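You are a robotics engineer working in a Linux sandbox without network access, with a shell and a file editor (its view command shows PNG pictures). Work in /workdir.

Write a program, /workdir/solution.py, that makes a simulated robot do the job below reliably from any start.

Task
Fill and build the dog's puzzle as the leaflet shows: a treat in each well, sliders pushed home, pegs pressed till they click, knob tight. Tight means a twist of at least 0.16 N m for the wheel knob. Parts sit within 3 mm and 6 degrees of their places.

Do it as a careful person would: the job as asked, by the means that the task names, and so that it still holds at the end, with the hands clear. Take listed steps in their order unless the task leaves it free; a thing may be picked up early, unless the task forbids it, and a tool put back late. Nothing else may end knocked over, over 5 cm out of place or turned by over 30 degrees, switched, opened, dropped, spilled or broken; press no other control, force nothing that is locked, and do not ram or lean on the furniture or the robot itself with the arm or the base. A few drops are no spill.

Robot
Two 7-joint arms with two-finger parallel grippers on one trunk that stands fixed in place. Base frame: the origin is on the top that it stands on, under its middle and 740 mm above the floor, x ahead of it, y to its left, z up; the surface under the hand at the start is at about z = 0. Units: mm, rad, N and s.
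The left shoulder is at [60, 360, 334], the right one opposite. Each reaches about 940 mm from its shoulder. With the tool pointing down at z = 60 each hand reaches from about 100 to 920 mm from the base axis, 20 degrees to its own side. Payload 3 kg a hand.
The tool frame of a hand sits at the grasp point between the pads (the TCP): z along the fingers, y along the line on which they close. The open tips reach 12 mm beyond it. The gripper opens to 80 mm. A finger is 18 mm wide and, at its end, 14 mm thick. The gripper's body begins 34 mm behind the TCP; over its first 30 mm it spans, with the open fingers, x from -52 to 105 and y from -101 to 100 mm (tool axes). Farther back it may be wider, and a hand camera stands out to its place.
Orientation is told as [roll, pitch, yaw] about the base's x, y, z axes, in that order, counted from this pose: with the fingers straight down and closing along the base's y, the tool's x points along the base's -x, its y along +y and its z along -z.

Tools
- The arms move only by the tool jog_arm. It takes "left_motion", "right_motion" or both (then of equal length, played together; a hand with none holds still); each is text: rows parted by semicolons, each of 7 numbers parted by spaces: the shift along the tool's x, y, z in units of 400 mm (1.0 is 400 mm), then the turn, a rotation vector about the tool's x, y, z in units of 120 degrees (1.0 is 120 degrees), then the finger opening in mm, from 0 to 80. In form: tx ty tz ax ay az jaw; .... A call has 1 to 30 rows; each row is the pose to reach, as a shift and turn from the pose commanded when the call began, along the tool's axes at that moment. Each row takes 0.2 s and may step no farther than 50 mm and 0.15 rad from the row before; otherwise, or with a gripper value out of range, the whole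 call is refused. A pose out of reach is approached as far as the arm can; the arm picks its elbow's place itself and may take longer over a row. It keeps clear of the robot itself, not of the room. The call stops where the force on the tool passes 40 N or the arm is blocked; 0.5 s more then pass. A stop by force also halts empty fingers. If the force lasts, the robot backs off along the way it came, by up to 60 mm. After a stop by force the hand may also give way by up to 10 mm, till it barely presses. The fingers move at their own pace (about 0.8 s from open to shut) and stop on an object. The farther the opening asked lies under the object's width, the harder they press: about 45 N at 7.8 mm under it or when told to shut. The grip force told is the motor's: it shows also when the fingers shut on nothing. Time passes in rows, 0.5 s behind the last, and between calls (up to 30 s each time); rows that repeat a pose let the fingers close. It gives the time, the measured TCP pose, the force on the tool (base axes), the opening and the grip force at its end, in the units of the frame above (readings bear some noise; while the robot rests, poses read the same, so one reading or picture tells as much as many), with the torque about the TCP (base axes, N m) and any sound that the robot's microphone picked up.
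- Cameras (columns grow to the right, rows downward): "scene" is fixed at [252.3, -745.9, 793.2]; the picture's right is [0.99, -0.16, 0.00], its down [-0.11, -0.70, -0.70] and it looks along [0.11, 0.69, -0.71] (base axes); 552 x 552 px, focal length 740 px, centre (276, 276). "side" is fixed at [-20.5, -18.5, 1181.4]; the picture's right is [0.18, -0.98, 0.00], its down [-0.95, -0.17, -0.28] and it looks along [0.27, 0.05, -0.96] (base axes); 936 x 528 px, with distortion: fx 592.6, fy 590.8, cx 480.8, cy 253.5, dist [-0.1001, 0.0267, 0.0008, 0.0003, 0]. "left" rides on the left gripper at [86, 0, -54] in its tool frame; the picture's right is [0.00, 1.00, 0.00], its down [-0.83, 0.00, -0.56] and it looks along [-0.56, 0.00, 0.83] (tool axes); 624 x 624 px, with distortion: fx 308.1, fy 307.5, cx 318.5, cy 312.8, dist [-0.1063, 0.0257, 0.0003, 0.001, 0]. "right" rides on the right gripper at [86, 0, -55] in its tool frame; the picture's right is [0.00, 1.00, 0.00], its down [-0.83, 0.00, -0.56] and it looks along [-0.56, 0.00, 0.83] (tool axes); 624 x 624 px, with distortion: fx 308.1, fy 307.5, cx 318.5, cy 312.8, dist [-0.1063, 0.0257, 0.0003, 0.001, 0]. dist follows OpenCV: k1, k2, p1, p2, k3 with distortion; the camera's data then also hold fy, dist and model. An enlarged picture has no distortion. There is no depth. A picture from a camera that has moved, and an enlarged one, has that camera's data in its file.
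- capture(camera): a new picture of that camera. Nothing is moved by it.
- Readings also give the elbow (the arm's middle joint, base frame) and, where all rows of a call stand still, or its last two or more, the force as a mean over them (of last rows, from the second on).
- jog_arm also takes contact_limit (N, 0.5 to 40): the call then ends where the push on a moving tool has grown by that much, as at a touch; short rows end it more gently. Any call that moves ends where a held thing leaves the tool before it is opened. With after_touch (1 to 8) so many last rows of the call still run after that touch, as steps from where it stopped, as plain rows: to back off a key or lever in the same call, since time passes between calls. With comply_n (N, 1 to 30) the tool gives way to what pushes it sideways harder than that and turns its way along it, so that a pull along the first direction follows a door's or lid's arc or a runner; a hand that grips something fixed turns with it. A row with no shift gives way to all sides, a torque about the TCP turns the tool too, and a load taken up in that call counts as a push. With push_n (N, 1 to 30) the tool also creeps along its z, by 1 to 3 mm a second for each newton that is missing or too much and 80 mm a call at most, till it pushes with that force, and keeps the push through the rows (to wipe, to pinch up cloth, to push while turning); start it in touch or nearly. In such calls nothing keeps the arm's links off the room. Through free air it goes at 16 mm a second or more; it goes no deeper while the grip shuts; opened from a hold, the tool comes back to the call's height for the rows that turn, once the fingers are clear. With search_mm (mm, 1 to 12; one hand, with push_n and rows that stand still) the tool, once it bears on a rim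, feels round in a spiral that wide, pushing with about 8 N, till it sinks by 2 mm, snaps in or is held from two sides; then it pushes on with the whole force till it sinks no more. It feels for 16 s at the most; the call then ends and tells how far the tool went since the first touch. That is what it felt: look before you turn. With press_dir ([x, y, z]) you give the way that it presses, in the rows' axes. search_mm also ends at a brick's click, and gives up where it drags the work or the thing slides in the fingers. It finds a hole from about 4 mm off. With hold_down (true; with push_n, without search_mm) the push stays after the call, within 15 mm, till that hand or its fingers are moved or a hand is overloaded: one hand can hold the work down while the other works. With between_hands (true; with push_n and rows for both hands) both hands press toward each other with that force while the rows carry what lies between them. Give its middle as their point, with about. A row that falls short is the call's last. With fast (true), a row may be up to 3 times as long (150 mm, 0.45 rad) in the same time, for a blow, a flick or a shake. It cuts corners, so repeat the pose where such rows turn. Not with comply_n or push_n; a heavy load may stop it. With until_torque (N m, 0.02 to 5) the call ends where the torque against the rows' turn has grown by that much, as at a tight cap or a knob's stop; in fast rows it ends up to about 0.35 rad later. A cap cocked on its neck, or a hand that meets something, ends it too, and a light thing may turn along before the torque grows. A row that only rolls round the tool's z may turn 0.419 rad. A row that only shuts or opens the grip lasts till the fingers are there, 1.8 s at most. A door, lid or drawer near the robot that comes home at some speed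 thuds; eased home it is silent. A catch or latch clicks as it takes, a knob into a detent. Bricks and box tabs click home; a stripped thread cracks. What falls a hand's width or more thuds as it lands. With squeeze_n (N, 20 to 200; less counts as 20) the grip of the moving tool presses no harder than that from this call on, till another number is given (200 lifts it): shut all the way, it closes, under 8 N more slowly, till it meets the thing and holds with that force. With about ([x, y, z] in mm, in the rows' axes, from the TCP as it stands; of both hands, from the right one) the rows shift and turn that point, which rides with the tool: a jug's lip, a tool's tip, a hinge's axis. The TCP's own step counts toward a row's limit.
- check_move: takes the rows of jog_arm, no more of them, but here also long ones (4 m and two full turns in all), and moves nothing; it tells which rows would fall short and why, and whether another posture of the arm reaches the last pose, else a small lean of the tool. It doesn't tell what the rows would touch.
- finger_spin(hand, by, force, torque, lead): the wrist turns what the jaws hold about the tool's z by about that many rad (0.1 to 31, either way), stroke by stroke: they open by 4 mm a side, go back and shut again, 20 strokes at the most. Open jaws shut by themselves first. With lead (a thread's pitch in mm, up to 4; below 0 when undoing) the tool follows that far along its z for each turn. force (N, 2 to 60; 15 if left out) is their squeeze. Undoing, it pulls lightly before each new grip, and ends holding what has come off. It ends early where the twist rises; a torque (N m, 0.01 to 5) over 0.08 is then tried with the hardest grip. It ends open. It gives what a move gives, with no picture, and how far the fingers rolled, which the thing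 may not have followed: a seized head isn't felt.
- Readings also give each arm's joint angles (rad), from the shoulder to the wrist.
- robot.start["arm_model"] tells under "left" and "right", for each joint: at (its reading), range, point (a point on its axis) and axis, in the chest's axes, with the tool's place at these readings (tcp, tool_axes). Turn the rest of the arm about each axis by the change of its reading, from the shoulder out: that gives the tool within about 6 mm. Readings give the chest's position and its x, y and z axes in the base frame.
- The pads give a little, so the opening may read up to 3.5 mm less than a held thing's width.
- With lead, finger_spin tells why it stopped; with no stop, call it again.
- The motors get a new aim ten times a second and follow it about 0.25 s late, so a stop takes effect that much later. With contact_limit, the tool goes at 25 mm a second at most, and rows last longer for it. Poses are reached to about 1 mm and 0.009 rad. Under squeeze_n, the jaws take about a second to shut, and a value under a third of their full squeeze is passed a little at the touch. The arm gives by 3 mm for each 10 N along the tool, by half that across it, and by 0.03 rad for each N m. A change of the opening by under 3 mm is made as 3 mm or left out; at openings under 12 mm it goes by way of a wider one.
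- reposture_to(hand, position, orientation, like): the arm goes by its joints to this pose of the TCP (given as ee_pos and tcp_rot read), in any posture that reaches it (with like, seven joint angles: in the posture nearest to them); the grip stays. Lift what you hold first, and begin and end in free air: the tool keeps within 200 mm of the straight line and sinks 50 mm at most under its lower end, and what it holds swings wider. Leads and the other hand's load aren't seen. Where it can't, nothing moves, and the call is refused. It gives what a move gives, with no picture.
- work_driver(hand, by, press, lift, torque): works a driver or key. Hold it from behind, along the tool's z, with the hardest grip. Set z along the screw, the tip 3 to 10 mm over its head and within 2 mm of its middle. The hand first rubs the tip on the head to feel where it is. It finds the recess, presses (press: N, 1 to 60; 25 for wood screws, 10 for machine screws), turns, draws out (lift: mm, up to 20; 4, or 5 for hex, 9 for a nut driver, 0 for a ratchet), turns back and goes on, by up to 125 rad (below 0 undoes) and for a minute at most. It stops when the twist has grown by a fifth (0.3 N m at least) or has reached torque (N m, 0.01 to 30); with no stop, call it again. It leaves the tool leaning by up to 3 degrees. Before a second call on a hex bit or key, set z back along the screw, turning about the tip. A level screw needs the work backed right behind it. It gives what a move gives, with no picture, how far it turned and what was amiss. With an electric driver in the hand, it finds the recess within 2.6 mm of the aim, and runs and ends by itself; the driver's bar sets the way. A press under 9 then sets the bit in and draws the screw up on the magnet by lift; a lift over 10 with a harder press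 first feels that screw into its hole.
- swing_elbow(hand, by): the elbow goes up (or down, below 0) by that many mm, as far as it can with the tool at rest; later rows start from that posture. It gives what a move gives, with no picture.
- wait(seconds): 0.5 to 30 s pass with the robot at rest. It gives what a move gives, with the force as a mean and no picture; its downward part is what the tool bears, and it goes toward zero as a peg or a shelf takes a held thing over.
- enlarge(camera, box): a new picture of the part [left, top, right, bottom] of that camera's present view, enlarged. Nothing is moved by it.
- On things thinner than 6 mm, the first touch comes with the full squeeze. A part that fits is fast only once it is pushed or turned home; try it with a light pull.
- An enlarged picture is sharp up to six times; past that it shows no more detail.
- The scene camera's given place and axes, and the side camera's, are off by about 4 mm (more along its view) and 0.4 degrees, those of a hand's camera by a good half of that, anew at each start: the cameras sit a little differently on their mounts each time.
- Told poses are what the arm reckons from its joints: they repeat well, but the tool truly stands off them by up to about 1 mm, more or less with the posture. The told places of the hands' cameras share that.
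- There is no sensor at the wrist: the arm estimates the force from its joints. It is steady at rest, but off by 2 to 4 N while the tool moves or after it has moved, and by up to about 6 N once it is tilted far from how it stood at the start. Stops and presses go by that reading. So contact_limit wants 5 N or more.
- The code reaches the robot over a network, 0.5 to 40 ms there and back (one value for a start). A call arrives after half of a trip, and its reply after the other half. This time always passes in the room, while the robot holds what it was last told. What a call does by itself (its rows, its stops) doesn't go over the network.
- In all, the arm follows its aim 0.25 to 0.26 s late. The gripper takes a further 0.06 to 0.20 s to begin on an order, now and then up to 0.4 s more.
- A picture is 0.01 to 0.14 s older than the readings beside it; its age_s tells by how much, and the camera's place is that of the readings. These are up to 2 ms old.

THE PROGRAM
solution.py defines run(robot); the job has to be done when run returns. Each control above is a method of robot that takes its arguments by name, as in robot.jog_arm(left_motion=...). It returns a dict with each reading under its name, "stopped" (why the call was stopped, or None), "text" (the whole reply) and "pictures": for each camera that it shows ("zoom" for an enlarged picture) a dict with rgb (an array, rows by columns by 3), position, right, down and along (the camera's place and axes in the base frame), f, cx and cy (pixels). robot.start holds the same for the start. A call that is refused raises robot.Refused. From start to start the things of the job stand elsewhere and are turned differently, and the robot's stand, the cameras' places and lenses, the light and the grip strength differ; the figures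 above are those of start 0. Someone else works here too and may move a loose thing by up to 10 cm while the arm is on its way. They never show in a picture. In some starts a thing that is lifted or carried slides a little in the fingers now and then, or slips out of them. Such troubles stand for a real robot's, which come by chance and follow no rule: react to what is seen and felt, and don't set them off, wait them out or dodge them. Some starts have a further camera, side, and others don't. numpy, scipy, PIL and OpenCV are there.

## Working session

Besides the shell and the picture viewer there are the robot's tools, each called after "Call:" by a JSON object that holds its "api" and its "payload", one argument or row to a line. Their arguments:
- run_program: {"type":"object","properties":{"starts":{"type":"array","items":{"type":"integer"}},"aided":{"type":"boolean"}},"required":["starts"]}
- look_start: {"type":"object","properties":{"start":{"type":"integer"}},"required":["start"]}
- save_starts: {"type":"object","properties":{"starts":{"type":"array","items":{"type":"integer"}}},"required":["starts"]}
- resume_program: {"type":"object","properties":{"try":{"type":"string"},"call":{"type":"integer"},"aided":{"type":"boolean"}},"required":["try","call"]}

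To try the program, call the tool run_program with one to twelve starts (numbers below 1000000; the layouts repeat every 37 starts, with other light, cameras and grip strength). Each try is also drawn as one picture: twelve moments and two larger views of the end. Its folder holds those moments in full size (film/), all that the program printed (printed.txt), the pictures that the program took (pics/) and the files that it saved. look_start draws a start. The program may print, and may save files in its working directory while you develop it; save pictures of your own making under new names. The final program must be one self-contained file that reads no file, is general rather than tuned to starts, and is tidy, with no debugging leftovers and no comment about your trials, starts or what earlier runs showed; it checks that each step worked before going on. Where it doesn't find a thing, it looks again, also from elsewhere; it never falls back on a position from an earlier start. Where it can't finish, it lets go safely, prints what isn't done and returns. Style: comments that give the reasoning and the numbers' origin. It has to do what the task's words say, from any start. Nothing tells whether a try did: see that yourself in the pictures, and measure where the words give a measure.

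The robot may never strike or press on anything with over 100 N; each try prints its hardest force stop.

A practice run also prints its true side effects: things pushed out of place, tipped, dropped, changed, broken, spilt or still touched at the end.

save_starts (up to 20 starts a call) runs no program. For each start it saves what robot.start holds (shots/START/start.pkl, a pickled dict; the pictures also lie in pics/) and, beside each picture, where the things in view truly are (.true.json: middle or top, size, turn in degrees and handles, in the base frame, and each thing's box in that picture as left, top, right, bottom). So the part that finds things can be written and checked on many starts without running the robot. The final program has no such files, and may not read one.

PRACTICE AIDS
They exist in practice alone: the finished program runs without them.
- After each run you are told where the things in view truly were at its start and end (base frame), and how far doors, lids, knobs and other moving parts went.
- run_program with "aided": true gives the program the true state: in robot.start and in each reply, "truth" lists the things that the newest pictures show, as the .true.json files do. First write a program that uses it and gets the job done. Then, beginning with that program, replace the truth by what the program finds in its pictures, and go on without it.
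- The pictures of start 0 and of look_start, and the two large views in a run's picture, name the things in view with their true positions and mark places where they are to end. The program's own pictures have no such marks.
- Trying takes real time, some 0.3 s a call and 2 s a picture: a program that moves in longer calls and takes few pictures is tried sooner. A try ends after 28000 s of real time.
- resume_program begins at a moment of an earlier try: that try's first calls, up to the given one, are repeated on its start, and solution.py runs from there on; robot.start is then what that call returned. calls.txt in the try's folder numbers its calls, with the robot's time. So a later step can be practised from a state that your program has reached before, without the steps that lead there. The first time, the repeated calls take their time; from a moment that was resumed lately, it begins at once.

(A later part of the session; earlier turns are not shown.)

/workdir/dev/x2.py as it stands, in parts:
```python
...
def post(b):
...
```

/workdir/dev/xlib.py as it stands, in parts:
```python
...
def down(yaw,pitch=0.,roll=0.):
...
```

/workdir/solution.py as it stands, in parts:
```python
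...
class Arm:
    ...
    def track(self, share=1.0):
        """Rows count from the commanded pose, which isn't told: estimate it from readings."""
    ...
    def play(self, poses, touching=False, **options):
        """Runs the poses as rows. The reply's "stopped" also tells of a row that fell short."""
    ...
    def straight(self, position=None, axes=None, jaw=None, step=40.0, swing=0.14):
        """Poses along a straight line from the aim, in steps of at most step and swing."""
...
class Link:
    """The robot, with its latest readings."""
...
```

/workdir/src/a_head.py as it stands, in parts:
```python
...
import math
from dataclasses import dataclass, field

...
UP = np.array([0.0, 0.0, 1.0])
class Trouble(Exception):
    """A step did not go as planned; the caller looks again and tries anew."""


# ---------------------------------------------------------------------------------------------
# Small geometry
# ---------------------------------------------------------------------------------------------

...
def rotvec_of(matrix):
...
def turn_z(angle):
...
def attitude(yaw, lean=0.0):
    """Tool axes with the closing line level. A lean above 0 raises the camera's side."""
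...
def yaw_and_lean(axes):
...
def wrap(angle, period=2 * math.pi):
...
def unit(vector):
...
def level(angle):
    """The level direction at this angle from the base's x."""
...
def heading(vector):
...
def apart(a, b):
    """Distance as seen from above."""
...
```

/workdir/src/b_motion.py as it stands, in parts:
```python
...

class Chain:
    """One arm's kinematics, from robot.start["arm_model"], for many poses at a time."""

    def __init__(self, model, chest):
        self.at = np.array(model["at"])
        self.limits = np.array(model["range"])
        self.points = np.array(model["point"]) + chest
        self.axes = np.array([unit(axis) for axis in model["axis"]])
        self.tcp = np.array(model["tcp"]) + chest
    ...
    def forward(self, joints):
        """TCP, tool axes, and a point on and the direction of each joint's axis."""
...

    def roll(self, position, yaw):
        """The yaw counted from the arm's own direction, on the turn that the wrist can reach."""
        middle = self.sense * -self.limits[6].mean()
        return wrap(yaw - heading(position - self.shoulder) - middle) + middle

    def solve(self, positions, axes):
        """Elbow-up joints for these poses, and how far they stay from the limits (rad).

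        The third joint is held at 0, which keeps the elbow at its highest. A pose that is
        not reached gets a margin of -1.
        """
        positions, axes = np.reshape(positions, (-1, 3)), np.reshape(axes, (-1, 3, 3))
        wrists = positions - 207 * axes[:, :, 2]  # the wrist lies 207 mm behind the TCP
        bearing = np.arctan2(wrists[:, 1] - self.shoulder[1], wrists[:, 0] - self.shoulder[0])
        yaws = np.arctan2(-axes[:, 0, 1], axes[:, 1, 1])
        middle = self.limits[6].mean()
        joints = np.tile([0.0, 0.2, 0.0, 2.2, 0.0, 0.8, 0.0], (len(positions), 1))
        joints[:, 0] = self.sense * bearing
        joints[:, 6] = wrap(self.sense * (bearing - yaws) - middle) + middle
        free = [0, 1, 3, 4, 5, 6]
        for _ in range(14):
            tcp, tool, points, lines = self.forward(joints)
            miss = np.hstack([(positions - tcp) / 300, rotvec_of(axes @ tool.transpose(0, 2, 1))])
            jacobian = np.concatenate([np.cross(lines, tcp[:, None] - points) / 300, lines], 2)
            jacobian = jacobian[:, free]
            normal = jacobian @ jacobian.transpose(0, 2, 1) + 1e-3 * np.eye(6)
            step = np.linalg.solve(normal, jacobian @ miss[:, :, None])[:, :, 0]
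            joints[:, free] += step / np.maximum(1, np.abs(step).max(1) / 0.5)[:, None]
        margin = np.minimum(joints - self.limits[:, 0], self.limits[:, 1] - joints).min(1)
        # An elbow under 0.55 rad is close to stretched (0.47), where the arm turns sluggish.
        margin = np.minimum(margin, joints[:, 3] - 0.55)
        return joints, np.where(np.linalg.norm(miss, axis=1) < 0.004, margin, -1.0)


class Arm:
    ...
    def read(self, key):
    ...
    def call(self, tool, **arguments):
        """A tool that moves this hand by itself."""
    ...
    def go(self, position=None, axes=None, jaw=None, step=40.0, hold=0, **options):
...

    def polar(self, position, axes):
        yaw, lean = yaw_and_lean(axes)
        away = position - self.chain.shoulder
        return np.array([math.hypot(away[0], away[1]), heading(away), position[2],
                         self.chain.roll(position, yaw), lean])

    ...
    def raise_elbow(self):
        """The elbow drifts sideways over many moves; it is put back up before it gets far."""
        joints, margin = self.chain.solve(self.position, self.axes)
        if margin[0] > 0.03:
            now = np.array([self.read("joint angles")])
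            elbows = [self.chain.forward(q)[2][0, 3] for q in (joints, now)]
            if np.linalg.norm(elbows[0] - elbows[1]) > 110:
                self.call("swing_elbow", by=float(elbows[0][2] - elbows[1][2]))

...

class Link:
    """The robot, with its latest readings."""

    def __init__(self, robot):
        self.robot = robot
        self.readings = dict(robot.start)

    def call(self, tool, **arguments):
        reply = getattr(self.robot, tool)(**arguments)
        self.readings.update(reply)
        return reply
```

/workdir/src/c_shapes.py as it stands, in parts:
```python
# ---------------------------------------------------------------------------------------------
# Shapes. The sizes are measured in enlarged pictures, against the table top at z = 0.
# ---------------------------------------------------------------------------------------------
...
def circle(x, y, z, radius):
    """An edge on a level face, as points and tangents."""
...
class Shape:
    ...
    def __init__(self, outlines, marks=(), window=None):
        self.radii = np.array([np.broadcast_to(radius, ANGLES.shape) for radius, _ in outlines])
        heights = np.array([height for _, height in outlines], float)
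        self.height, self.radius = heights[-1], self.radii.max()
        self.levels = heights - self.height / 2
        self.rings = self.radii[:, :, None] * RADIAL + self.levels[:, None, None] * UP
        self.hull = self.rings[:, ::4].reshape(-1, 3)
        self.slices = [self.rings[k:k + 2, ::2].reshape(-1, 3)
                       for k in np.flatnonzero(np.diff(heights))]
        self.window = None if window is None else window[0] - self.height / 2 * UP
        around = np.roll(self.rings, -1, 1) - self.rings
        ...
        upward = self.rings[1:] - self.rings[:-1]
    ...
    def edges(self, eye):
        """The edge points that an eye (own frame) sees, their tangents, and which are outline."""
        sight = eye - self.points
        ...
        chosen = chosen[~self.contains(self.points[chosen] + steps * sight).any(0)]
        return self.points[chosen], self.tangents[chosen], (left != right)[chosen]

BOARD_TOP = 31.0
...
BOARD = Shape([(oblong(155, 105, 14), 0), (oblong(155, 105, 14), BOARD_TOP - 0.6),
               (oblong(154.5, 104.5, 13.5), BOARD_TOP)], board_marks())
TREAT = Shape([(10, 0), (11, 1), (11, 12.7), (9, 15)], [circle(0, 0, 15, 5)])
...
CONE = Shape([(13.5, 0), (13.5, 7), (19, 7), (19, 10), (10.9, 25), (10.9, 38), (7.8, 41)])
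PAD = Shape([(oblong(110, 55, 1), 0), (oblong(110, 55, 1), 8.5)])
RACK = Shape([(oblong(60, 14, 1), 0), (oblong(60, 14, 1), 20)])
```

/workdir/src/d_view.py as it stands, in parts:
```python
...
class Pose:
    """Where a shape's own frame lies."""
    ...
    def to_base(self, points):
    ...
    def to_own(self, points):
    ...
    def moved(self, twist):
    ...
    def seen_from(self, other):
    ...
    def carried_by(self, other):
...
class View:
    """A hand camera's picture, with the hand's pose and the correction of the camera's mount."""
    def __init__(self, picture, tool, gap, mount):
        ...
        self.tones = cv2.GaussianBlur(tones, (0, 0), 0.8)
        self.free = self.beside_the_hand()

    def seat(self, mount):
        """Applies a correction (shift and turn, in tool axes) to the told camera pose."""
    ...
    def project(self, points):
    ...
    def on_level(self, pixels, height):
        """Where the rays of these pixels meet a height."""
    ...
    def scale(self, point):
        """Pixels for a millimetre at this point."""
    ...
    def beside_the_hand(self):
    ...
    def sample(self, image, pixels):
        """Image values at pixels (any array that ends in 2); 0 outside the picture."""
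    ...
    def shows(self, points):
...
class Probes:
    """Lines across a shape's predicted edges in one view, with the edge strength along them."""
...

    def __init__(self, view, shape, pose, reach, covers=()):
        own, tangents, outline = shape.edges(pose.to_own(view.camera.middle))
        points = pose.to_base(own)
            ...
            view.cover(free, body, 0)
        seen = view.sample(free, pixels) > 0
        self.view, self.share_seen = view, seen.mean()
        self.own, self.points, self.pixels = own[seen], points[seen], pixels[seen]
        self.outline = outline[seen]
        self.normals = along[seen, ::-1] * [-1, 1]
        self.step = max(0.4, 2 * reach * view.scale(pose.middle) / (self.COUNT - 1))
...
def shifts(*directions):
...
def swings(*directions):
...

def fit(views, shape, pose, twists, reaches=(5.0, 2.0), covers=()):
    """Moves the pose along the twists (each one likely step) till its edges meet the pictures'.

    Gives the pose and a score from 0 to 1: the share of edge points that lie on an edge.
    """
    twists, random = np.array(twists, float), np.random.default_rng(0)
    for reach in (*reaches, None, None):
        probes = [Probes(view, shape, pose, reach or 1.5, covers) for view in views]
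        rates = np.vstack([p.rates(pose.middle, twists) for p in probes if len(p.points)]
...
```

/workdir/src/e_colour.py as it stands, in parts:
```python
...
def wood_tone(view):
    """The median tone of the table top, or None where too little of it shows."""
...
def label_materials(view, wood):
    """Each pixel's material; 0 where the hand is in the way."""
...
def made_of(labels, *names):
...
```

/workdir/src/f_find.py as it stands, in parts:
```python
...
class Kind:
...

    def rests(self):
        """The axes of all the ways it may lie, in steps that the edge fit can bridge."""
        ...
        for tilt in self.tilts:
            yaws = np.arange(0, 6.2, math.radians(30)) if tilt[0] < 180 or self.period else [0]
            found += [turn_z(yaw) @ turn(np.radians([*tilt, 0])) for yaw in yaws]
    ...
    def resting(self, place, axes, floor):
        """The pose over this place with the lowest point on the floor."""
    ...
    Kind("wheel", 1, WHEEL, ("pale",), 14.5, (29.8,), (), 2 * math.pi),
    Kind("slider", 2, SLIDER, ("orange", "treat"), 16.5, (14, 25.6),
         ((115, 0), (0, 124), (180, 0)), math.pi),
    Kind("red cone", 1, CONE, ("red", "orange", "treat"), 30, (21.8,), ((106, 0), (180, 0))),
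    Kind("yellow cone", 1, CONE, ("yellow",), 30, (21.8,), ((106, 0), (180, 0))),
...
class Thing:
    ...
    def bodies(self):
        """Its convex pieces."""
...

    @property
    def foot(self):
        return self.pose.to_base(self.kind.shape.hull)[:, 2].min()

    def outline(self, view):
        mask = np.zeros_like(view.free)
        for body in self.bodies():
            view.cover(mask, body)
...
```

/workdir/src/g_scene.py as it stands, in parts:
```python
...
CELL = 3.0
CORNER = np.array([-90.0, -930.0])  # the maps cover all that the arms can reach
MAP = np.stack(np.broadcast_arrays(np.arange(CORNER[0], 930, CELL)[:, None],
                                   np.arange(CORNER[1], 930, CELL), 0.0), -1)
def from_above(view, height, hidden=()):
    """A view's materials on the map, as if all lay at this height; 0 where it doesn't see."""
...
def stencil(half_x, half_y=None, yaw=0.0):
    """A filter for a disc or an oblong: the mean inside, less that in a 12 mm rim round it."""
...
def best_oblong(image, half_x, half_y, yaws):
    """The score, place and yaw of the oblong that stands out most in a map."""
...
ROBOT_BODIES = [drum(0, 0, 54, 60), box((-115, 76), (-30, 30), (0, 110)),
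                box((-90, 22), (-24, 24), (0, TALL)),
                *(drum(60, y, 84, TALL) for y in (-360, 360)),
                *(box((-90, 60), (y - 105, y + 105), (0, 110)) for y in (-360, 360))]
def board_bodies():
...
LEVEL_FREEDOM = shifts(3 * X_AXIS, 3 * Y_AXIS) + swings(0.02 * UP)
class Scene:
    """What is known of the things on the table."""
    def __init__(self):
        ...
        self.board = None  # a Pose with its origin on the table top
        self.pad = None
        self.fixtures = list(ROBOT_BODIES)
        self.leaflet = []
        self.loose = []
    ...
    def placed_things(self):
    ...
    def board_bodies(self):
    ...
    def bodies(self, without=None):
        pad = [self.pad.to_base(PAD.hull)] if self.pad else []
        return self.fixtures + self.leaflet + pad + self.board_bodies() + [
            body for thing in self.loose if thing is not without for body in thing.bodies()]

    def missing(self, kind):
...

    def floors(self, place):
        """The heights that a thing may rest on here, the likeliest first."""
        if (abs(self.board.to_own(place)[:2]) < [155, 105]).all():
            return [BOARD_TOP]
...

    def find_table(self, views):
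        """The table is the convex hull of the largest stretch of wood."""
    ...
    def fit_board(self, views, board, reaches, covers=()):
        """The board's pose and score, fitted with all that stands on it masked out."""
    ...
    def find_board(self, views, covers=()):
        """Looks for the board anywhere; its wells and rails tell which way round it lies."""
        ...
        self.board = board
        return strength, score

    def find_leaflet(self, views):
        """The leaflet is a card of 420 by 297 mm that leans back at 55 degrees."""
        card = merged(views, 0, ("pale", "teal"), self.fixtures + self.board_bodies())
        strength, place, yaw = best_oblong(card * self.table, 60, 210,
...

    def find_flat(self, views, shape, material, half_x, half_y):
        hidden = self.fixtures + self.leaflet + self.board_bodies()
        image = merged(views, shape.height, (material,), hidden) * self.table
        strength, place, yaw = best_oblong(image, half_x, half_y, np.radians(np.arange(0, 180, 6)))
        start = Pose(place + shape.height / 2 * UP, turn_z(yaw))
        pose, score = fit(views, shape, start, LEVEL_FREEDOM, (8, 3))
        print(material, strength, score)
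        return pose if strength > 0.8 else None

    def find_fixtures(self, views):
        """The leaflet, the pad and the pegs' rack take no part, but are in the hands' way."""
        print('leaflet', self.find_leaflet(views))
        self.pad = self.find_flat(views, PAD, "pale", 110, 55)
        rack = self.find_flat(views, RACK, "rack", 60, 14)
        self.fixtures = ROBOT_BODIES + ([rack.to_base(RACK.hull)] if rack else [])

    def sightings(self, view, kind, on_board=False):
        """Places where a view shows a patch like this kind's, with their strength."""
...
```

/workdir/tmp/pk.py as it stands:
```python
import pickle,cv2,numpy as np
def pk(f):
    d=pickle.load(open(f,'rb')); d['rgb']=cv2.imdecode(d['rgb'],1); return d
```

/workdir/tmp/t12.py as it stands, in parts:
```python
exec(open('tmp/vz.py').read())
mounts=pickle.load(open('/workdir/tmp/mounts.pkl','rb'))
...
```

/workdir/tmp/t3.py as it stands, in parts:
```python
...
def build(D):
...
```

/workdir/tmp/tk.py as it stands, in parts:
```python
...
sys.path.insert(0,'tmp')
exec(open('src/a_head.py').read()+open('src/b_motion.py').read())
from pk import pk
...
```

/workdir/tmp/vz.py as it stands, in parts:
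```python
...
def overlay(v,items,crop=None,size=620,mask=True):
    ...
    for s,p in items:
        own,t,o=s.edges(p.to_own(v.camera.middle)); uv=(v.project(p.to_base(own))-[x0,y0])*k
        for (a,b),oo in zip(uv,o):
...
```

```bash
cd /workdir && python3 - <<'E'
p='src/b_motion.py'; s=open(p).read()
a=s.index('    def roll(self, position, yaw):'); b=s.index('    def solve(')
s=s[:a]+s[b:]
s=s.replace("positions - 207 * axes[:, :, 2]  # the wrist lies 207 mm behind the TCP","positions - WRIST * axes[:, :, 2]")
s=s.replace('class Chain:','WRIST = 207.0  # from the TCP back to the wrist, by the arm model\n\n\nclass Chain:')
a=s.index('    def polar(self'); b=s.index('class Link:')
s=s[:a]+'''    def polar(self, position, axes, joints):
        """A pose as the wrist's radius and bearing from the shoulder, height, roll and lean."""
        yaw, lean = yaw_and_lean(axes)
        away = position - WRIST * axes[:, 2] - self.chain.shoulder
        roll = -self.chain.sense * joints[6]  # roughly; it tells which way round the wrist is
        return np.array([math.hypot(away[0], away[1]), heading(away), position[2],
                         roll + wrap(yaw - heading(away) - roll), lean])

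    def pose_at(self, polar):
        radius, bearing, height, roll, lean = polar
        axes = attitude(bearing + roll, lean)
        position = self.chain.shoulder + radius * level(bearing) + WRIST * axes[:, 2]
        position[2] = height
        return position, axes

    def corners(self, goal, height, inset):
        """The corners of a way to the goal: up, round the shoulder at this height, and down.

        Going round the shoulder keeps the wrist within its turn and the elbow from folding
        shut, which it does with the wrist nearer than about 320 mm. The inset (rad) swings the
        corners forward, away from the mast, and stands the tool upright between them.
        """
        ends = [self.polar(self.aim, self.aim_axes, self.read("joint angles")),
                self.polar(goal.middle, goal.axes, self.chain.solve(goal.middle, goal.axes)[0][0])]
        vias = [end.copy() for end in ends if height]
        for via in vias:
            via[0], via[2] = np.clip(via[0], 340, 770), max(via[2], height)
            if inset:
                via[1], via[4] = via[1] - np.clip(via[1], -inset, inset), 0
        return [ends[0], *vias, ends[1]]

    def route(self, corners, pace):
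        """Poses through the corners; pace is the share of the longest fast rows."""
        poses = []
        for a, b in zip(corners, corners[1:]):
            change = b - a
            angle = math.hypot(change[1] + change[3], change[4])
            swing = WRIST * math.hypot((change[1] + change[3]) * max(abs(a[4]), abs(b[4])),
                                       change[4])
            length = math.hypot(change[0], change[1] * max(a[0], b[0]), change[2]) + swing
            count = math.ceil(max(length / 150, angle / 0.45) / pace - 0.02)
            poses += [self.pose_at(a + change * k / count) for k in range(1, count + 1)]
        return poses or [self.pose_at(corners[-1])]

    def falls_short(self, poses):
        """Whether check_move, which also knows the robot's own body, objects to these poses."""
        picks = np.unique(np.linspace(0, len(poses) - 1, 30).astype(int))
        reply = self.link.robot.check_move(**self.rows([poses[k] for k in picks]))
        return "fall short" in reply["text"]

    def raise_elbow(self):
        """The elbow drifts sideways over many moves; it is put back up before it gets far."""
        joints, margin = self.chain.solve(self.position, self.axes)
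        if margin[0] > 0.03:
            now = np.array([self.read("joint angles")])
            elbows = [self.chain.forward(q)[2][0, 3] for q in (joints, now)]
            if np.linalg.norm(elbows[0] - elbows[1]) > 110:
                self.call("swing_elbow", by=float(elbows[0][2] - elbows[1][2]))

    def untwist(self):
        """Goes high up by the joints, into the elbow-up posture that all plans assume."""
        bearing = np.clip(heading(self.position - self.chain.shoulder), -0.7, 0.7)
        position, axes = self.pose_at((450, bearing, 350, 0, 0))
        self.call("reposture_to", position=position.tolist(), orientation=[0.0, 0.0, bearing],
                  like=self.chain.solve(position, axes)[0][0].tolist())


'''+s[b:]
open(p,'w').write(s)

p='src/c_shapes.py'; s=open(p).read()
s=s.replace("        self.hull = self.rings[:, ::4].reshape(-1, 3)\n        self.slices = [self.rings[k:k + 2, ::2].reshape(-1, 3)\n                       for k in np.flatnonzero(np.diff(heights))]\n",
"        self.hull = self.rings.reshape(-1, 3)\n        self.slices = [self.rings[k:k + 2].reshape(-1, 3) for k in np.flatnonzero(np.diff(heights))]\n")
open(p,'w').write(s)

p='src/d_view.py'; s=open(p).read()
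s=s.replace("def __init__(self, view, shape, pose, reach, covers=()):","def __init__(self, view, shape, pose, reach, covers=(), above=-1.0):")
s=s.replace("        seen = view.sample(free, pixels) > 0\n        self.view, self.share_seen = view, seen.mean()\n","        seen = (view.sample(free, pixels) > 0) & (points[:, 2] > above)\n        self.view = view\n")
s=s.replace("        self.outline = outline[seen]\n","")
s=s.replace("own, tangents, outline = shape.edges(","own, tangents = shape.edges(")
s=s.replace("reaches=(5.0, 2.0), covers=()):","reaches=(5.0, 2.0), covers=(), above=-20.0):").replace("covers=(), above=-1.0):","covers=(), above=-20.0):")
s=s.replace("Probes(view, shape, pose, reach or 1.5, covers) for","Probes(view, shape, pose, reach or 1.5, covers, above) for")
s=s.replace("    Gives the pose and a score from 0 to 1: the share of edge points that lie on an edge.\n","    Edges behind the covers (convex bodies) or sunk below a height are left out. Gives the pose\n    and a score from 0 to 1: the share of edge points that lie on an edge.\n")
s=s.replace("        self.free = self.beside_the_hand()\n","        self.free = self.beside_the_hand()\n        self.labels = None  # each pixel's material, once the wood's tone is known\n")
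open(p,'w').write(s)
p='src/c_shapes.py'; s=open(p).read()
s=s.replace('"""The edge points that an eye (own frame) sees, their tangents, and which are outline."""','"""The edge points that an eye (own frame) sees, and their tangents."""')
s=s.replace("return self.points[chosen], self.tangents[chosen], (left != right)[chosen]","return self.points[chosen], self.tangents[chosen]")
open(p,'w').write(s)
p='tmp/vz.py'; s=open(p).read()
s=s.replace("own,t,o=s.edges(p.to_own(v.camera.middle));","own,t=s.edges(p.to_own(v.camera.middle)); o=np.ones(len(own));")
open(p,'w').write(s)

p='src/g_scene.py'; s=open(p).read()
s=s.replace("        print(material, strength, score)\n","").replace("        pose, score = fit(views, shape, start, LEVEL_FREEDOM, (8, 3))\n        return pose if strength > 0.8 else None","        return fit(views, shape, start, LEVEL_FREEDOM, (8, 3))[0] if strength > 1.0 else None")
s=s.replace("        return strength, score\n","").replace("        return strength\n","").replace("print('leaflet', self.find_leaflet(views))","self.find_leaflet(views)")
s=s.replace("def find_flat(self, views, shape, material, half_x, half_y):","def find_flat(self, views, shape, material):").replace("best_oblong(image, half_x, half_y, np.radians(np.arange(0, 180, 6)))","best_oblong(image, *shape.hull.max(0)[:2],\n                                           np.radians(np.arange(0, 180, 6)))")
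s=s.replace('''        self.pad = self.find_flat(views, PAD, "pale", 110, 55)
        rack = self.find_flat(views, RACK, "rack", 60, 14)
        self.fixtures = ROBOT_BODIES + ([rack.to_base(RACK.hull)] if rack else [])
''','''        self.pad = self.find_flat(views, PAD, "pale") or self.pad
        self.rack = self.find_flat(views, RACK, "rack") or self.rack
''')
s=s.replace("        self.pad = None\n        self.fixtures = list(ROBOT_BODIES)\n","        self.pad = self.rack = None\n")
s=s.replace("self.fixtures + self.board_bodies())","ROBOT_BODIES + self.board_bodies())").replace("hidden = self.fixtures + self.leaflet + self.board_bodies()","hidden = ROBOT_BODIES + self.leaflet + self.board_bodies()")
s=s.replace('''        pad = [self.pad.to_base(PAD.hull)] if self.pad else []
        return self.fixtures + self.leaflet + pad + self.board_bodies() + [
''','''        flats = [pose.to_base(shape.hull) for pose, shape in ((self.pad, PAD), (self.rack, RACK))
                 if pose]
        return ROBOT_BODIES + self.leaflet + flats + self.board_bodies() + [
''')
a=s.index("        if (abs(self.board.to_own(place)"); b=s.index("    def find_table")
s=s[:a]+'''        def over(pose, shape):
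            return pose and (abs(pose.to_own(place)[:2]) < shape.hull.max(0)[:2]).all()

        if over(self.board, BOARD):
            return [BOARD_TOP, BOARD_TOP + 6]  # the wheel and the rails are about 6 mm high
        if over(self.rack, RACK):
            return [RACK.height, 8.7, 0.0]
        # The pad and the collar, on which a treat may sit, are both about 8.7 mm thick.
        return [8.7, 0.0] if over(self.pad, PAD) else [0.0, 8.7]

'''+s[b:]
a=s.index("    def sightings(")
s=s[:a]+'''    def sightings(self, view, kind, on_board):
        """Places where a view shows a patch like this kind's, the clearest first."""
        known = self.loose + [t for t in self.placed_things() if t.kind.name != "wheel"]
        hidden = ROBOT_BODIES + self.leaflet + [body for t in known for body in t.bodies()]
        if not on_board:
            hidden += self.board_bodies()
        if self.pad and "pale" in kind.materials:
            hidden.append(self.pad.to_base(PAD.hull))
        height = kind.shape.height / 2
        image = made_of(from_above(view, height, hidden), kind.materials[0])
        scores = cv2.filter2D(image.astype(np.float32), -1, stencil(kind.shape.radius))
        scores *= cv2.erode(self.table, np.ones((9, 9), np.uint8))
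        places = []
        while scores.max() > (0.2 if kind.name == "collar" else 0.35):  # the collar is a ring
            row, column = np.unravel_index(scores.argmax(), scores.shape)
            cv2.circle(scores, (int(column), int(row)), int(1.6 * kind.shape.radius / CELL), 0, -1)
            pixel = view.project(MAP[row, column] + height * UP)
            places.append(view.on_level(pixel, height + self.floors(MAP[row, column])[0])[0])
        return places

    def forget_gone(self, view):
        """Drops the things in whose place the view shows the bare table or pad."""
        for thing in list(self.loose):
            if view.shows(thing.pose.to_base(thing.kind.shape.hull[::8])).mean() > 0.9:
                labels = view.labels[thing.outline(view) > 0]
                bare = ("wood",) if "pale" in thing.kind.materials else ("wood", "pale")
                own = made_of(labels, *thing.kind.materials)
                if len(labels) > 50 and made_of(labels, *bare).mean() > 0.7 and own.mean() < 0.1:
                    self.loose.remove(thing)


'''
open(p,'w').write(s)
E
cat > src/h_plan.py <<'E'
# ---------------------------------------------------------------------------------------------
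# The hand, and choosing how it takes and puts a thing
# ---------------------------------------------------------------------------------------------

def spread(low, high):
    """Values 6 mm apart at most, so that not even the post slips between a hand's points."""
    return np.linspace(low, high, math.ceil((high - low) / 6) + 1)


# Points on the gripper (tool axes), from its stated span and the heights at which it meets the
# table when leaning: palm, flanks, the box on its back, the camera with its stem, the wrist.
HAND_BODY = np.vstack([
    box(spread(-22, 22), spread(-101, 101), (-34,)),
    box((-28, 28), spread(-101, 101), (-48,)),
    box((-32, 32), spread(-101, 101)[::2], (-64, -100)),
    box(spread(-52, -32), spread(-50, 50), (-48,)),
    box((-52,), spread(-50, 50)[::2], (-64, -100)),
    box(spread(34, 70), (-9, 0, 9), (-68,)),
    *(box((x,), spread(-21, 21), (z,)) for x, z in
      ((73, -68), (79, -64), (85, -60), (91, -56), (98, -52), (105, -62), (112, -75))),
    *(circle(0, 0, z, radius)[0] for z, radius in ((-130, 55), (-180, 62), (-240, 62))),
])


def finger_points(width, opening):
    """Points all over where the fingers pass between this width and this opening."""
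    ys = spread(width / 2, opening / 2 + 14)
    side = np.vstack([box(spread(-9, 9), ys, (12,)), box((-9, 9), ys, (6, 0, -9)),
                      *(box(spread(-11, 11), ys + out, (z,)) for z, out in ((-16, 7), (-25, 12)))])
    return np.vstack([side, side * [1, -1, 1]])


class Hand(Arm):
    """An arm with its camera and what it holds."""

    def __init__(self, link, name):
        super().__init__(link, name)
        self.side = np.sign(self.chain.shoulder[1])
        self.mount = np.zeros(6)
        self.wood = np.array([4.8, 0.27, -0.43])  # the middle of what cameras show, till measured
        self.load = None  # a Thing in the tool's frame
        self.width = 0.0  # of the load, where it is gripped
        self.parked = False

    @property
    def tool(self):
        return Pose(self.position, self.axes)

    @property
    def carried(self):
        return Thing(self.load.kind, self.load.pose.carried_by(self.tool))

    def holds(self):
        """The pads give by up to 3.5 mm; a grip gone wrong reads wider, an empty one near 0."""
        return self.load is not None and -4.5 < self.gap - self.width < 2.0

    def developed(self, picture, measure_wood=False):
        view = View(picture, self.tool, self.gap, self.mount)
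        wood = wood_tone(view) if measure_wood else None
        self.wood = self.wood if wood is None else wood
        view.labels = label_materials(view, self.wood)
        return view

    def look(self, measure_wood=False):
        reply = self.link.call("capture", camera=self.name)
        return self.developed(reply["pictures"][self.name], measure_wood)

    def zoom(self, view, point, shape):
        """An enlarged picture round a point of a view just taken, with room for a shape."""
        size = min(view.free.shape)
        reach = np.linalg.norm(shape.hull, axis=1).max() + 18
        half = int(np.clip(reach * view.scale(point), size / 12, size / 2))  # sharp up to 6 times
        u, v = np.clip(view.project(point), half, size - half).astype(int).tolist()
        reply = self.link.call("enlarge", camera=self.name,
                               box=[u - half, v - half, u + half, v + half])
        return self.developed(reply["pictures"]["zoom"])


MARGINS = (2, 4, 8, 15)  # sideways room round the hand; things are located to about 1 mm
MARGIN_COSTS = np.array([1.5, 0.6, 0.2, 0.0])[:, None]


class Relief:
    """The height of whatever stands at each millimetre of the table, widened by each margin."""

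    def __init__(self, bodies):
        heights = np.zeros([int(count * CELL) for count in MAP.shape[:2]], np.uint8)
        for body in sorted(bodies, key=lambda body: body[:, 2].max()):
            outline = cv2.convexHull(np.rint(body[:, 1::-1] - CORNER[::-1]).astype(np.int32))
            cv2.fillConvexPoly(heights, outline, min(math.ceil(body[:, 2].max() - 0.1), 255))
        self.maps = []
        for growth in np.diff([0, *MARGINS]):
            disc = cv2.getStructuringElement(cv2.MORPH_ELLIPSE, (2 * int(growth) + 1,) * 2)
            heights = cv2.dilate(heights, disc)
            self.maps.append(heights)

    def lowest(self, positions, axes, points):
        """For each margin and tool pose, the TCP height at which these points would touch."""
        offsets = np.einsum("nij,mj->inm", axes, points, optimize=True)
        rows, columns = (np.clip(offsets[k] + positions[:, k, None] - CORNER[k] + 0.5, 0, size - 1)
                         .astype(np.int32) for k, size in enumerate(self.maps[0].shape))
        return np.array([(heights[rows, columns] - offsets[2]).max(1) for heights in self.maps])


@dataclass
class Stance:
    """A hand's pose at the work. It gets there straight down from a height, with a first look."""
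    hand: Hand
    tool: Pose
    hover: float
    width: float
    roll: float  # the last joint's angle
    cost: float

    @property
    def above(self):
        return Pose(np.array([*self.tool.middle[:2], self.hover]), self.tool.axes)


@dataclass
class Goal:
    """Where a thing is to be let go."""
    foot: np.ndarray
    yaw: float = None  # None for any
    tilt: float = 0.0
    slack: float = 0.5  # how much higher it may be let go
    slop: float = 0.0  # how far askew (rad) it may be let go
    leans: tuple = (-0.9, 1.1)


APPROACH, RELEASE = 10.0, 7.0  # how much wider than the thing the fingers stand open
YAWS = np.radians(np.arange(0, 360, 15))
# Past these leans the camera or the box on the gripper's back would touch the table first.
GRIP_LEANS = np.radians([0, 15, 30, 42, 50, 55, -15, -28])


class Planner:
    """Weighs the ways to move one thing: with room, little lean and joints off their limits."""

    def __init__(self, scene, hands, refused, thing=None):
        self.scene, self.hands, self.refused = scene, hands, refused
        self.relief = Relief(scene.bodies(without=thing))

    def stances(self, hand, positions, axes, width, opening, slack, load=None):
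        """Stances for the tool poses that work, each raised by up to its slack; else None."""
        positions, axes = np.array(positions, float), np.array(axes)
        lowest = np.maximum(
            self.relief.lowest(positions, axes, finger_points(width, opening)) + 1.4,
            self.relief.lowest(positions, axes, HAND_BODY) + 2 + np.array(MARGINS)[:, None] / 4)
        rises = np.maximum(0, lowest - positions[:, 2])
        costs = np.where(rises <= slack, MARGIN_COSTS + 0.1 * rises, np.inf)
        positions[:, 2] += np.take_along_axis(rises, costs.argmin(0)[None], 0)[0]
        # From 60 mm up the work lies in the middle of the picture, clear of the fingers.
        hovers = np.maximum(positions[:, 2] + 60, np.minimum(lowest[2], 120) + 15)
        if load:
            hanging = self.relief.lowest(positions, axes, np.vstack(load.bodies())[::4])
            hovers = np.maximum(hovers, hanging[-1] + 15)
        found = [None] * len(positions)
        chosen = np.flatnonzero(np.isfinite(costs.min(0)))
        if len(chosen):
            above = np.column_stack([positions[chosen, :2], hovers[chosen]])
            joints, margins = hand.chain.solve(np.vstack([positions[chosen], above]),
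                                               np.tile(axes[chosen], (2, 1, 1)))
            for k, roll, margin in zip(chosen, joints[:, 6], margins.reshape(2, -1).min(0)):
                tool = Pose(positions[k], axes[k])
                if margin > 0.06 and not self.was_refused(hand, tool):
                    cost = (costs[:, k].min() + abs(yaw_and_lean(axes[k])[1])
                            + 4 * max(0, 0.3 - margin))
                    found[k] = Stance(hand, tool, hovers[k], width, roll, cost)
        return found

    def was_refused(self, hand, tool):
        return any(old.hand is hand and apart(old.tool.middle, tool.middle) < 25
                   and np.trace(old.tool.axes.T @ tool.axes) > 2.9 for old in self.refused)

    def grips(self, thing):
        """All ways to grip a thing square to its axis, the best first."""
        kind, pose = thing.kind, thing.pose
        axis, height = pose.axes[:, 2], kind.grip
        if len(kind.widths) > 1:
            lines = [([heading(line)], width) for line, width in zip(pose.axes.T, kind.widths)
                     if abs(line[2]) < 0.1]
        else:
            upright = abs(axis[2]) > 0.99
            lines = [(YAWS[:12] if upright else [heading(np.cross(UP, axis))], kind.widths[0])]
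        if axis[2] < -0.9:  # on its head
            axis, height = -axis, min(height, 14)
        contact = pose.middle + (height - kind.shape.height / 2) * axis
        found = []
        for headings, width in lines:
            axes = np.array([attitude(line + quarter, lean) for line in headings
                             for quarter in (-math.pi / 2, math.pi / 2) for lean in GRIP_LEANS])
            # The pads bear 6 mm from their tips. Where a corner would reach farther towards
            # the thing's foot, onto a disc or a shoulder, the grip moves up by as much.
            reach = -6 * axes[:, :, 2] @ axis + 9 * abs(axes[:, :, 0] @ axis)
            positions = contact - 6 * axes[:, :, 2] + np.maximum(0, reach - 6)[:, None] * axis
            tips = positions[:, 2] + 12 * axes[:, 2, 2] - 9 * abs(axes[:, 2, 0])
            slack = np.maximum(0, contact[2] - 3 - tips)
            for hand in self.hands:
                found += filter(None, self.stances(hand, positions, axes, width, width + APPROACH,
                                                   slack))
        for stance in found:  # small charges for time, which also keep a plan from wavering
            stance.cost += 0.3 if stance.hand.parked else 0.1 * abs(
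                stance.roll - stance.hand.read("joint angles")[6])
        return sorted(found, key=lambda stance: stance.cost)

    def puts(self, hand, load, width, goal):
        """All ways to let go of a load at the goal. The hand's lean sets the load's tilt."""
        axis = load.pose.axes[:, 2]
        slant = math.atan2(-axis[0], -axis[2])  # from upright, with the fingers straight down
        found = []
        for tilt in {goal.tilt, -goal.tilt}:
            wanted = wrap(tilt - slant)
            lean = np.clip(wanted, *goal.leans)
            if abs(wanted - lean) > goal.slop:
                continue
            yaws = YAWS
            if goal.yaw is not None:
                own = heading(attitude(0, lean) @ load.pose.axes[:, 0])
                yaws = goal.yaw - own + np.arange(0, 6.2, load.kind.period)
            axes = [attitude(yaw, lean) for yaw in yaws]
            positions = [load.kind.resting(goal.foot, tool @ load.pose.axes, goal.foot[2]).middle
                         - tool @ load.pose.middle for tool in axes]
            for stance in filter(None, self.stances(hand, positions, axes, width, width + RELEASE,
                                                    goal.slack, load)):
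                stance.cost += 3 * abs(wanted - lean)
                found.append(stance)
        return found

    def pairs(self, thing, grips, goal, every=False):
        """Grips and puts that go together, as (cost, grip, put, load), the best first."""
        found, known, bound = [], {}, math.inf
        for grip in grips:
            if grip.cost > bound and not every:
                break
            load = Thing(thing.kind, thing.pose.seen_from(grip.tool))
            key = (grip.hand.name, *load.pose.middle.round(), *load.pose.axes[:, 2].round(2),
                   *(load.pose.axes[:, 0].round(2) if thing.kind.period else ()))
            if key not in known:
                known[key] = self.puts(grip.hand, load, grip.width, goal)
            for put in known[key]:
                found.append((grip.cost + put.cost + 0.05 * abs(put.roll - grip.roll), grip, put,
                              load))
                bound = min(bound, found[-1][0])
        return sorted(found, key=lambda pair: pair[0])

    def spots(self, kind, near):
        """Free places on the table to put a thing down between two grips, the best first."""
        free = (self.relief.maps[0][::int(CELL), ::int(CELL)] == 0) & (self.scene.table > 0)
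        room = cv2.distanceTransform(free.astype(np.uint8), cv2.DIST_L2, 5) * CELL
        room -= kind.shape.radius
        costs = np.linalg.norm(MAP - near * [1, 1, 0], axis=2) - 5 * np.minimum(room, 80)
        for hand in self.hands:  # both hands should reach it, fingers down
            radius = np.linalg.norm((MAP - hand.chain.shoulder)[..., :2], axis=2)
            costs += 3 * np.maximum(0, abs(radius - 550) - 190)
        costs[(room < 25) | (MAP[..., 0] < 150)] = np.inf
        while np.isfinite(costs.min()):
            place = MAP[np.unravel_index(costs.argmin(), costs.shape)]
            yield place
            costs[np.linalg.norm(MAP - place, axis=2) < 70] = np.inf

    def stopovers(self, kind, tilt, near):
        """Goals on the table: upright, where the kind stands safely, or lying if it lies now."""
        for place, _ in zip(self.spots(kind, near), range(12)):
            if kind.name != "peg":
                # A treat tips back onto its foot from 53 degrees, a cone from 40.
                slop = {TREAT: 0.6, CONE: 0.4}.get(kind.shape, 0.1)
                yield Goal(place + 0.5 * UP, slack=3, slop=slop, leans=(-0.5, 0.9))
            if kind.name == "peg" or (tilt > 1.3 and kind.lying):
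                yield Goal(place + 0.5 * UP, tilt=kind.lying, slack=3, slop=0.1, leans=(-0.5, 0.95))

    def plan(self, thing, goal, direct_only=False):
        """The best (cost, grip, stopover or None) to bring a thing to the goal, or None.

        Where no grip serves both ends, the thing is first put down where one does, turned as
        needed and within reach of the other hand.
        """
        grips = self.grips(thing)
        direct = self.pairs(thing, grips, goal)
        best = (direct[0][0], direct[0][1], None) if direct else None
        if direct_only or not grips or (best and best[0] < 3.5):
            return best
        kind, nearer, tried = thing.kind, None, 0
        for stop in self.stopovers(kind, thing.pose.tilt, (thing.pose.middle + goal.foot) / 2):
            headings = set()
            for cost, grip, put, load in self.pairs(thing, grips, stop, every=stop.tilt > 0):
                axes = put.tool.axes @ load.pose.axes
                direction = round(heading(axes[:, 2]) / 0.26) if stop.tilt else 0
                if direction in headings or (best and cost + 1.5 > best[0]):
                    continue
                headings.add(direction)
                axes = axes if stop.tilt else turn_z(heading(axes[:, 0]))
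                onward = self.plan(Thing(kind, kind.resting(stop.foot, axes, 0)), goal, True)
                aimed = replace(stop, heading=heading(axes[:, 2])) if stop.tilt else stop
                if onward and (not best or cost + onward[0] + 1.5 < best[0]):
                    best = (cost + onward[0] + 1.5, grip, aimed)
                elif not nearer and stop.tilt < thing.pose.tilt - 0.5:
                    nearer = (cost, grip, aimed)  # a thing on its head takes two stopovers
            tried += bool(best)
            if tried >= 2:
                break
        return best or nearer


E
python3 - <<'E'
p='/workdir/src/h_plan.py'; s=open(p).read()
s=s.replace("    tilt: float = 0.0\n","    tilt: float = 0.0\n    heading: float = None  # of the axis of a thing that lies; None for any\n")
s=s.replace("""            axes = [attitude(yaw, lean) for yaw in yaws]
""","""            elif goal.heading is not None:
                yaws = [goal.heading - heading(attitude(0, lean) @ axis)]
            axes = [attitude(yaw, lean) for yaw in yaws]
""")
open(p,'w').write(s)
p='/workdir/src/a_head.py'; s=open(p).read()
s=s.replace("dataclass, field","dataclass, replace"); open(p,'w').write(s)
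p='/workdir/src/f_find.py'; s=open(p).read()
s=s.replace('''    def rests(self):''','''    @property
    def lying(self):
        """The tilt at which it lies on its side, if it is round and can."""
        tilts = [x for x, _ in self.tilts if 90 <= x < 180 and not self.period]
        return math.radians(tilts[0]) if tilts else None

    def rests(self):''')
s=s.replace(", ((106, 0), (180, 0)))",", ((106, 0),))").replace('''(14, 25.6),
         ((115, 0), (0, 124), (180, 0)), math.pi),''','''(14, 25.6), ((115, 0), (0, 124)),
         math.pi),''').replace("if tilt[0] < 180 or self.period else","if tilt[0] < 180 else")
open(p,'w').write(s)
E
```

```text
(no output)
```

```bash
cd /workdir && cat > src/i_worker.py <<'E'
# ---------------------------------------------------------------------------------------------
# Looking round, travelling, taking and setting down
# ---------------------------------------------------------------------------------------------

# TCP x, y (for the left hand), z and lean for looking over the table. A lean of 0.6 points the
# camera straight down. The first sees a whole half; the others see behind and between things.
LOOKOUTS = [(540, 370, 420, 0.45), (470, 600, 340, 0.5), (440, 40, 330, 0.65),
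            (330, 620, 260, 0.75), (600, 150, 340, 0.3)]
GUARD = 8.0  # N; the force reading is off by up to 4 N while the tool moves


class Worker:
    """Both hands, what they have seen, and the moves that every step is made of."""

    def __init__(self, robot):
        self.link = Link(robot)
        self.hands = [Hand(self.link, name) for name in ("left", "right")]
        self.scene = Scene()
        self.refused = []  # stances in which the robot would meet itself

    def planner(self, thing=None):
        return Planner(self.scene, self.hands, self.refused, thing)

    # Travelling

    def way(self, hand, goal, lowest):
        """The corners of the lowest way that clears everything, or else of the least bad."""
        if self.scene.board is None:
            return hand.corners(goal, lowest, 0)
        relief = Relief(self.scene.bodies())
        points = [HAND_BODY, finger_points(0, max(hand.gap, 40))]
        points = np.vstack(points + ([np.vstack(hand.load.bodies())[::4]] if hand.load else []))
        best, least = None, math.inf
        for height, inset in [(0, 0), (90, 0), (130, 0), (180, 0), (130, 0.4), (260, 0), (260, 0.4),
                              (330, 0.8)]:
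            corners = hand.corners(goal, max(height, lowest), inset)
            positions, axes = map(np.array, zip(*hand.route(corners, 0.15)))
            # Fast rows cut corners, so the way needs more headroom than its ends have.
            ends = np.minimum(*(np.linalg.norm(positions - end, axis=1)
                                for end in (hand.aim, goal.middle)))
            lack = relief.lowest(positions, axes, points)[1] + np.minimum(ends / 3, 15)
            fault = max(0, (lack - positions[:, 2]).max())
            fault += 30 * (hand.chain.solve(positions[::3], axes[::3])[1].min() < 0)
            if fault < least:
                best, least = corners, fault
            if not fault:
                break
        return best

    def travel(self, hand, goal, jaw=None, lowest=0, then=()):
        """Goes to a pose through free air, unless the robot can't, or can't go on from there."""
        for other in self.hands:
            if other is not hand and not other.parked and self.scene.board:
                self.park(other)
        hand.raise_elbow()
        jaw = hand.jaw if jaw is None else jaw
        for twisted in (abs(hand.read("joint angles")[2]) > 0.7, False):
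            poses = [(*pose, jaw) for pose in hand.route(self.way(hand, goal, lowest), 0.7)]
            if not hand.falls_short(poses + [(pose.middle, pose.axes, jaw) for pose in then]):
                break
            if not twisted:
                return False
            self.rise(hand, 200)
            hand.untwist()
        hand.parked = False
        reply = hand.play(poses, fast=True)
        self.check_grip(hand)
        if reply["stopped"]:
            raise Trouble(f"the {hand.name} hand was stopped on its way: {reply['stopped']}")
        return True

    def approach(self, stance, jaw=None):
        """Goes to the height above a stance; a stance that the robot refuses isn't tried again."""
        arrived = self.travel(stance.hand, stance.above, jaw, then=[stance.tool])
        if not arrived:
            self.refused.append(stance)
        return arrived

    def park(self, hand):
        """Out to its own side and above the leaflet, clear of the other arm."""
        goal = Pose(*hand.pose_at((420, 0.9 * hand.side, 350, 0, 0)))
        poses = hand.route(self.way(hand, goal, 200), 0.9)
        hand.play([(*pose, hand.jaw) for pose in poses], fast=True)
        hand.parked = np.linalg.norm(hand.position - goal.middle) < 100

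    def rise(self, hand, height):
        if hand.aim[2] < height:
            hand.go([*hand.aim[:2], height], step=35)

    def lower(self, hand, tool, clear):
        """Comes straight down on a pose, feeling its way below the clear height.

        Gives how far above the pose the hand stays. Guarded rows run at 25 mm/s, so with the
        arm's lag and give a touch ends below 35 N.
        """
        poses = hand.straight([*tool.middle[:2], hand.aim[2]], tool.axes)
        clear = np.clip(clear, tool.middle[2] + 5, hand.aim[2])
        heights = np.linspace(hand.aim[2], clear, math.ceil((hand.aim[2] - clear) / 25) + 1)
        hand.play(poses + [(np.array([*tool.middle[:2], z]), tool.axes, hand.jaw)
                           for z in heights[1:]])
        self.check_grip(hand)
        hand.go(tool.middle, tool.axes, step=5, touching=True, contact_limit=GUARD)
        self.check_grip(hand)
        return hand.position[2] - tool.middle[2]

    def check_grip(self, hand):
        if hand.load and hand.gap < 5:
            name, hand.load = hand.load.kind.name, None
            raise Trouble(f"the {name} slipped out of the fingers")

    # Looking

    def lookout(self, hand, number, shift=0.0):
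        x, y, z, lean = LOOKOUTS[number]
        goal = Pose(np.array([x - shift, hand.side * y, z]), attitude(0, lean))
        return self.travel(hand, goal, None if hand.load else 80, lowest=min(z, 330))

    def viewpoint(self, point, hands=None):
        """Brings a hand's camera to look down on a point from close by."""
        axes = [attitude(yaw, lean) for yaw in YAWS for lean in (0, 0.3, 0.6)]
        planner = self.planner()
        stances = [stance for hand in hands or self.hands for stance in planner.stances(
            hand, [point + 25 * UP] * len(axes), axes, 0, 50, 80, hand.load) if stance]
        for stance in sorted(stances, key=lambda stance: stance.cost + stance.effort)[:5]:
            if self.travel(stance.hand, stance.above, None if stance.hand.load else 50):
                return stance.hand
        raise Trouble("no hand gets a close view")

    def over_board(self, hand, roll=0.0):
        """200 mm above the board a camera sees all of it."""
        away = self.scene.board.middle - hand.chain.shoulder
        radius = np.clip(math.hypot(*away[:2]), 380, 720)
        for shy in (0, 30, 60):  # a radius nearer the middle of the reach, should the arm balk
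            goal = hand.pose_at((radius + np.sign(550 - radius) * shy, heading(away), 200,
                                 hand.side * roll, 0))
            if self.travel(hand, Pose(*goal), None if hand.load else 80, lowest=200):
                break

    def calibrate(self, hand):
        views = []
        for roll in (1.2, -0.25, -1.7):  # the middle half of the wrist's turn
            self.over_board(hand, roll)
            views.append(hand.look())
        try:
            hand.mount, self.scene.board = calibrate(views, self.scene.board)
        except Trouble:
            self.scene.find_board(views[-1:])  # it may have been moved meanwhile
            raise

    def get_bearings(self, shift):
        """Finds the table, the board and the obstacles, and calibrates both cameras."""
        views = []
        for hand in self.hands:
            self.lookout(hand, 0, shift)
        for hand in self.hands:
            views.append(hand.look(measure_wood=True))
        self.scene.find_table(views)
        self.scene.find_board(views)
        self.scene.find_fixtures(views)
        for hand, view in zip(self.hands, views):
            self.calibrate(hand)
            view.seat(hand.mount)
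        self.scene.find_fixtures(views)
        for hand in self.hands[::-1]:
            for number in (0, 1):
                if self.lookout(hand, number):
                    self.take_stock(hand, hand.look())

    def take_stock(self, hand, view, on_board=False):
        """Forgets what is gone from a view, and looks closely at what may be a missing part."""
        scene = self.scene
        scene.forget_gone(view)
        for kind in KINDS.values():
            held = sum(bool(other.load) and other.load.kind is kind for other in self.hands)
            if scene.missing(kind) > held:
                for place in scene.sightings(view, kind, on_board)[:scene.missing(kind) + 2]:
                    thing = locate(hand.zoom(view, place, kind.shape), kind, place,
                                   scene.floors(place))
                    if thing and not scene.twin(thing):
                        scene.loose.append(thing)
                    if scene.missing(kind) <= held:
                        break

    def search(self, kind):
        """Looks from more and more places, and on the board too, till such a part shows."""
        hands = sorted(self.hands, key=lambda hand: hand.parked)
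        for numbers in ((0,), (2, 1), (3, 4)):
            for hand in hands:
                for number in numbers:
                    if self.lookout(hand, number):
                        self.take_stock(hand, hand.look(), on_board=True)
                    if any(thing.kind is kind for thing in self.scene.loose):
                        return
            hands.reverse()

    def see_board(self, hand):
        """Measures the board with this hand's camera, which cancels most of the arm's error.

        Gives the view, or None if the hand had to go up to find the board again.
        """
        scene, view = self.scene, hand.look()
        board, score = scene.fit_board([view], scene.board, (6, 2), hand.covers())
        if score > 0.4:
            scene.board = board
            return view
        self.over_board(hand)
        scene.find_board([hand.look()], hand.covers())
        return None

    def see_load(self, hand, view):
        """Measures how the load sits: it can slide and turn between the pads."""
        thing = hand.carried
        shape, zoom = thing.kind.shape, hand.zoom(view, thing.pose.middle, thing.kind.shape)
        x, y, z = hand.axes.T
        sight = unit(thing.pose.middle - view.camera.middle)
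        turns = swings(0.1 * y, *([0.06 * thing.pose.axes[:, 2]] if shape is WHEEL else []))
        across = shifts(2 * np.cross(y, sight), 0.4 * y)
        pose, score = fit([zoom], shape, thing.pose, across + turns, (3, 1.5))
        # The depth of a load shows only in its size, so it is measured only if it has slid.
        slid = np.linalg.norm(pose.middle - thing.pose.middle) > 1.5 or score < 0.5
        for slide, swing in [(0, 0), (5, 0), (0, 0.3), (0, -0.3)] if slid else []:
            start = thing.pose.moved(np.r_[-slide * UP, swing * y])
            trial = fit([zoom], shape, start, across + turns + shifts(3 * sight), (6, 2))
            pose, score = trial if trial[1] > score + 0.02 else (pose, score)
        if score < 0.25:
            raise Misfit(f"the {thing.kind.name} is not seen in the fingers as it should be")
        hand.load = Thing(thing.kind, pose.seen_from(hand.tool))

    # Taking and setting down

    def see_again(self, hand, thing):
        view = hand.look()
        self.take_stock(hand, view)
        if thing in self.scene.loose:
            self.scene.loose.remove(thing)
            place = thing.pose.middle
            seen = locate(hand.zoom(view, place, thing.kind.shape), thing.kind, place,
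                          self.scene.floors(place), known=thing.pose)
            if seen and not self.scene.twin(seen):
                thing.pose = seen.pose
                self.scene.loose.append(thing)
                return
        raise Trouble(f"the {thing.kind.name} is no longer where it was seen")

    def take(self, thing, goal):
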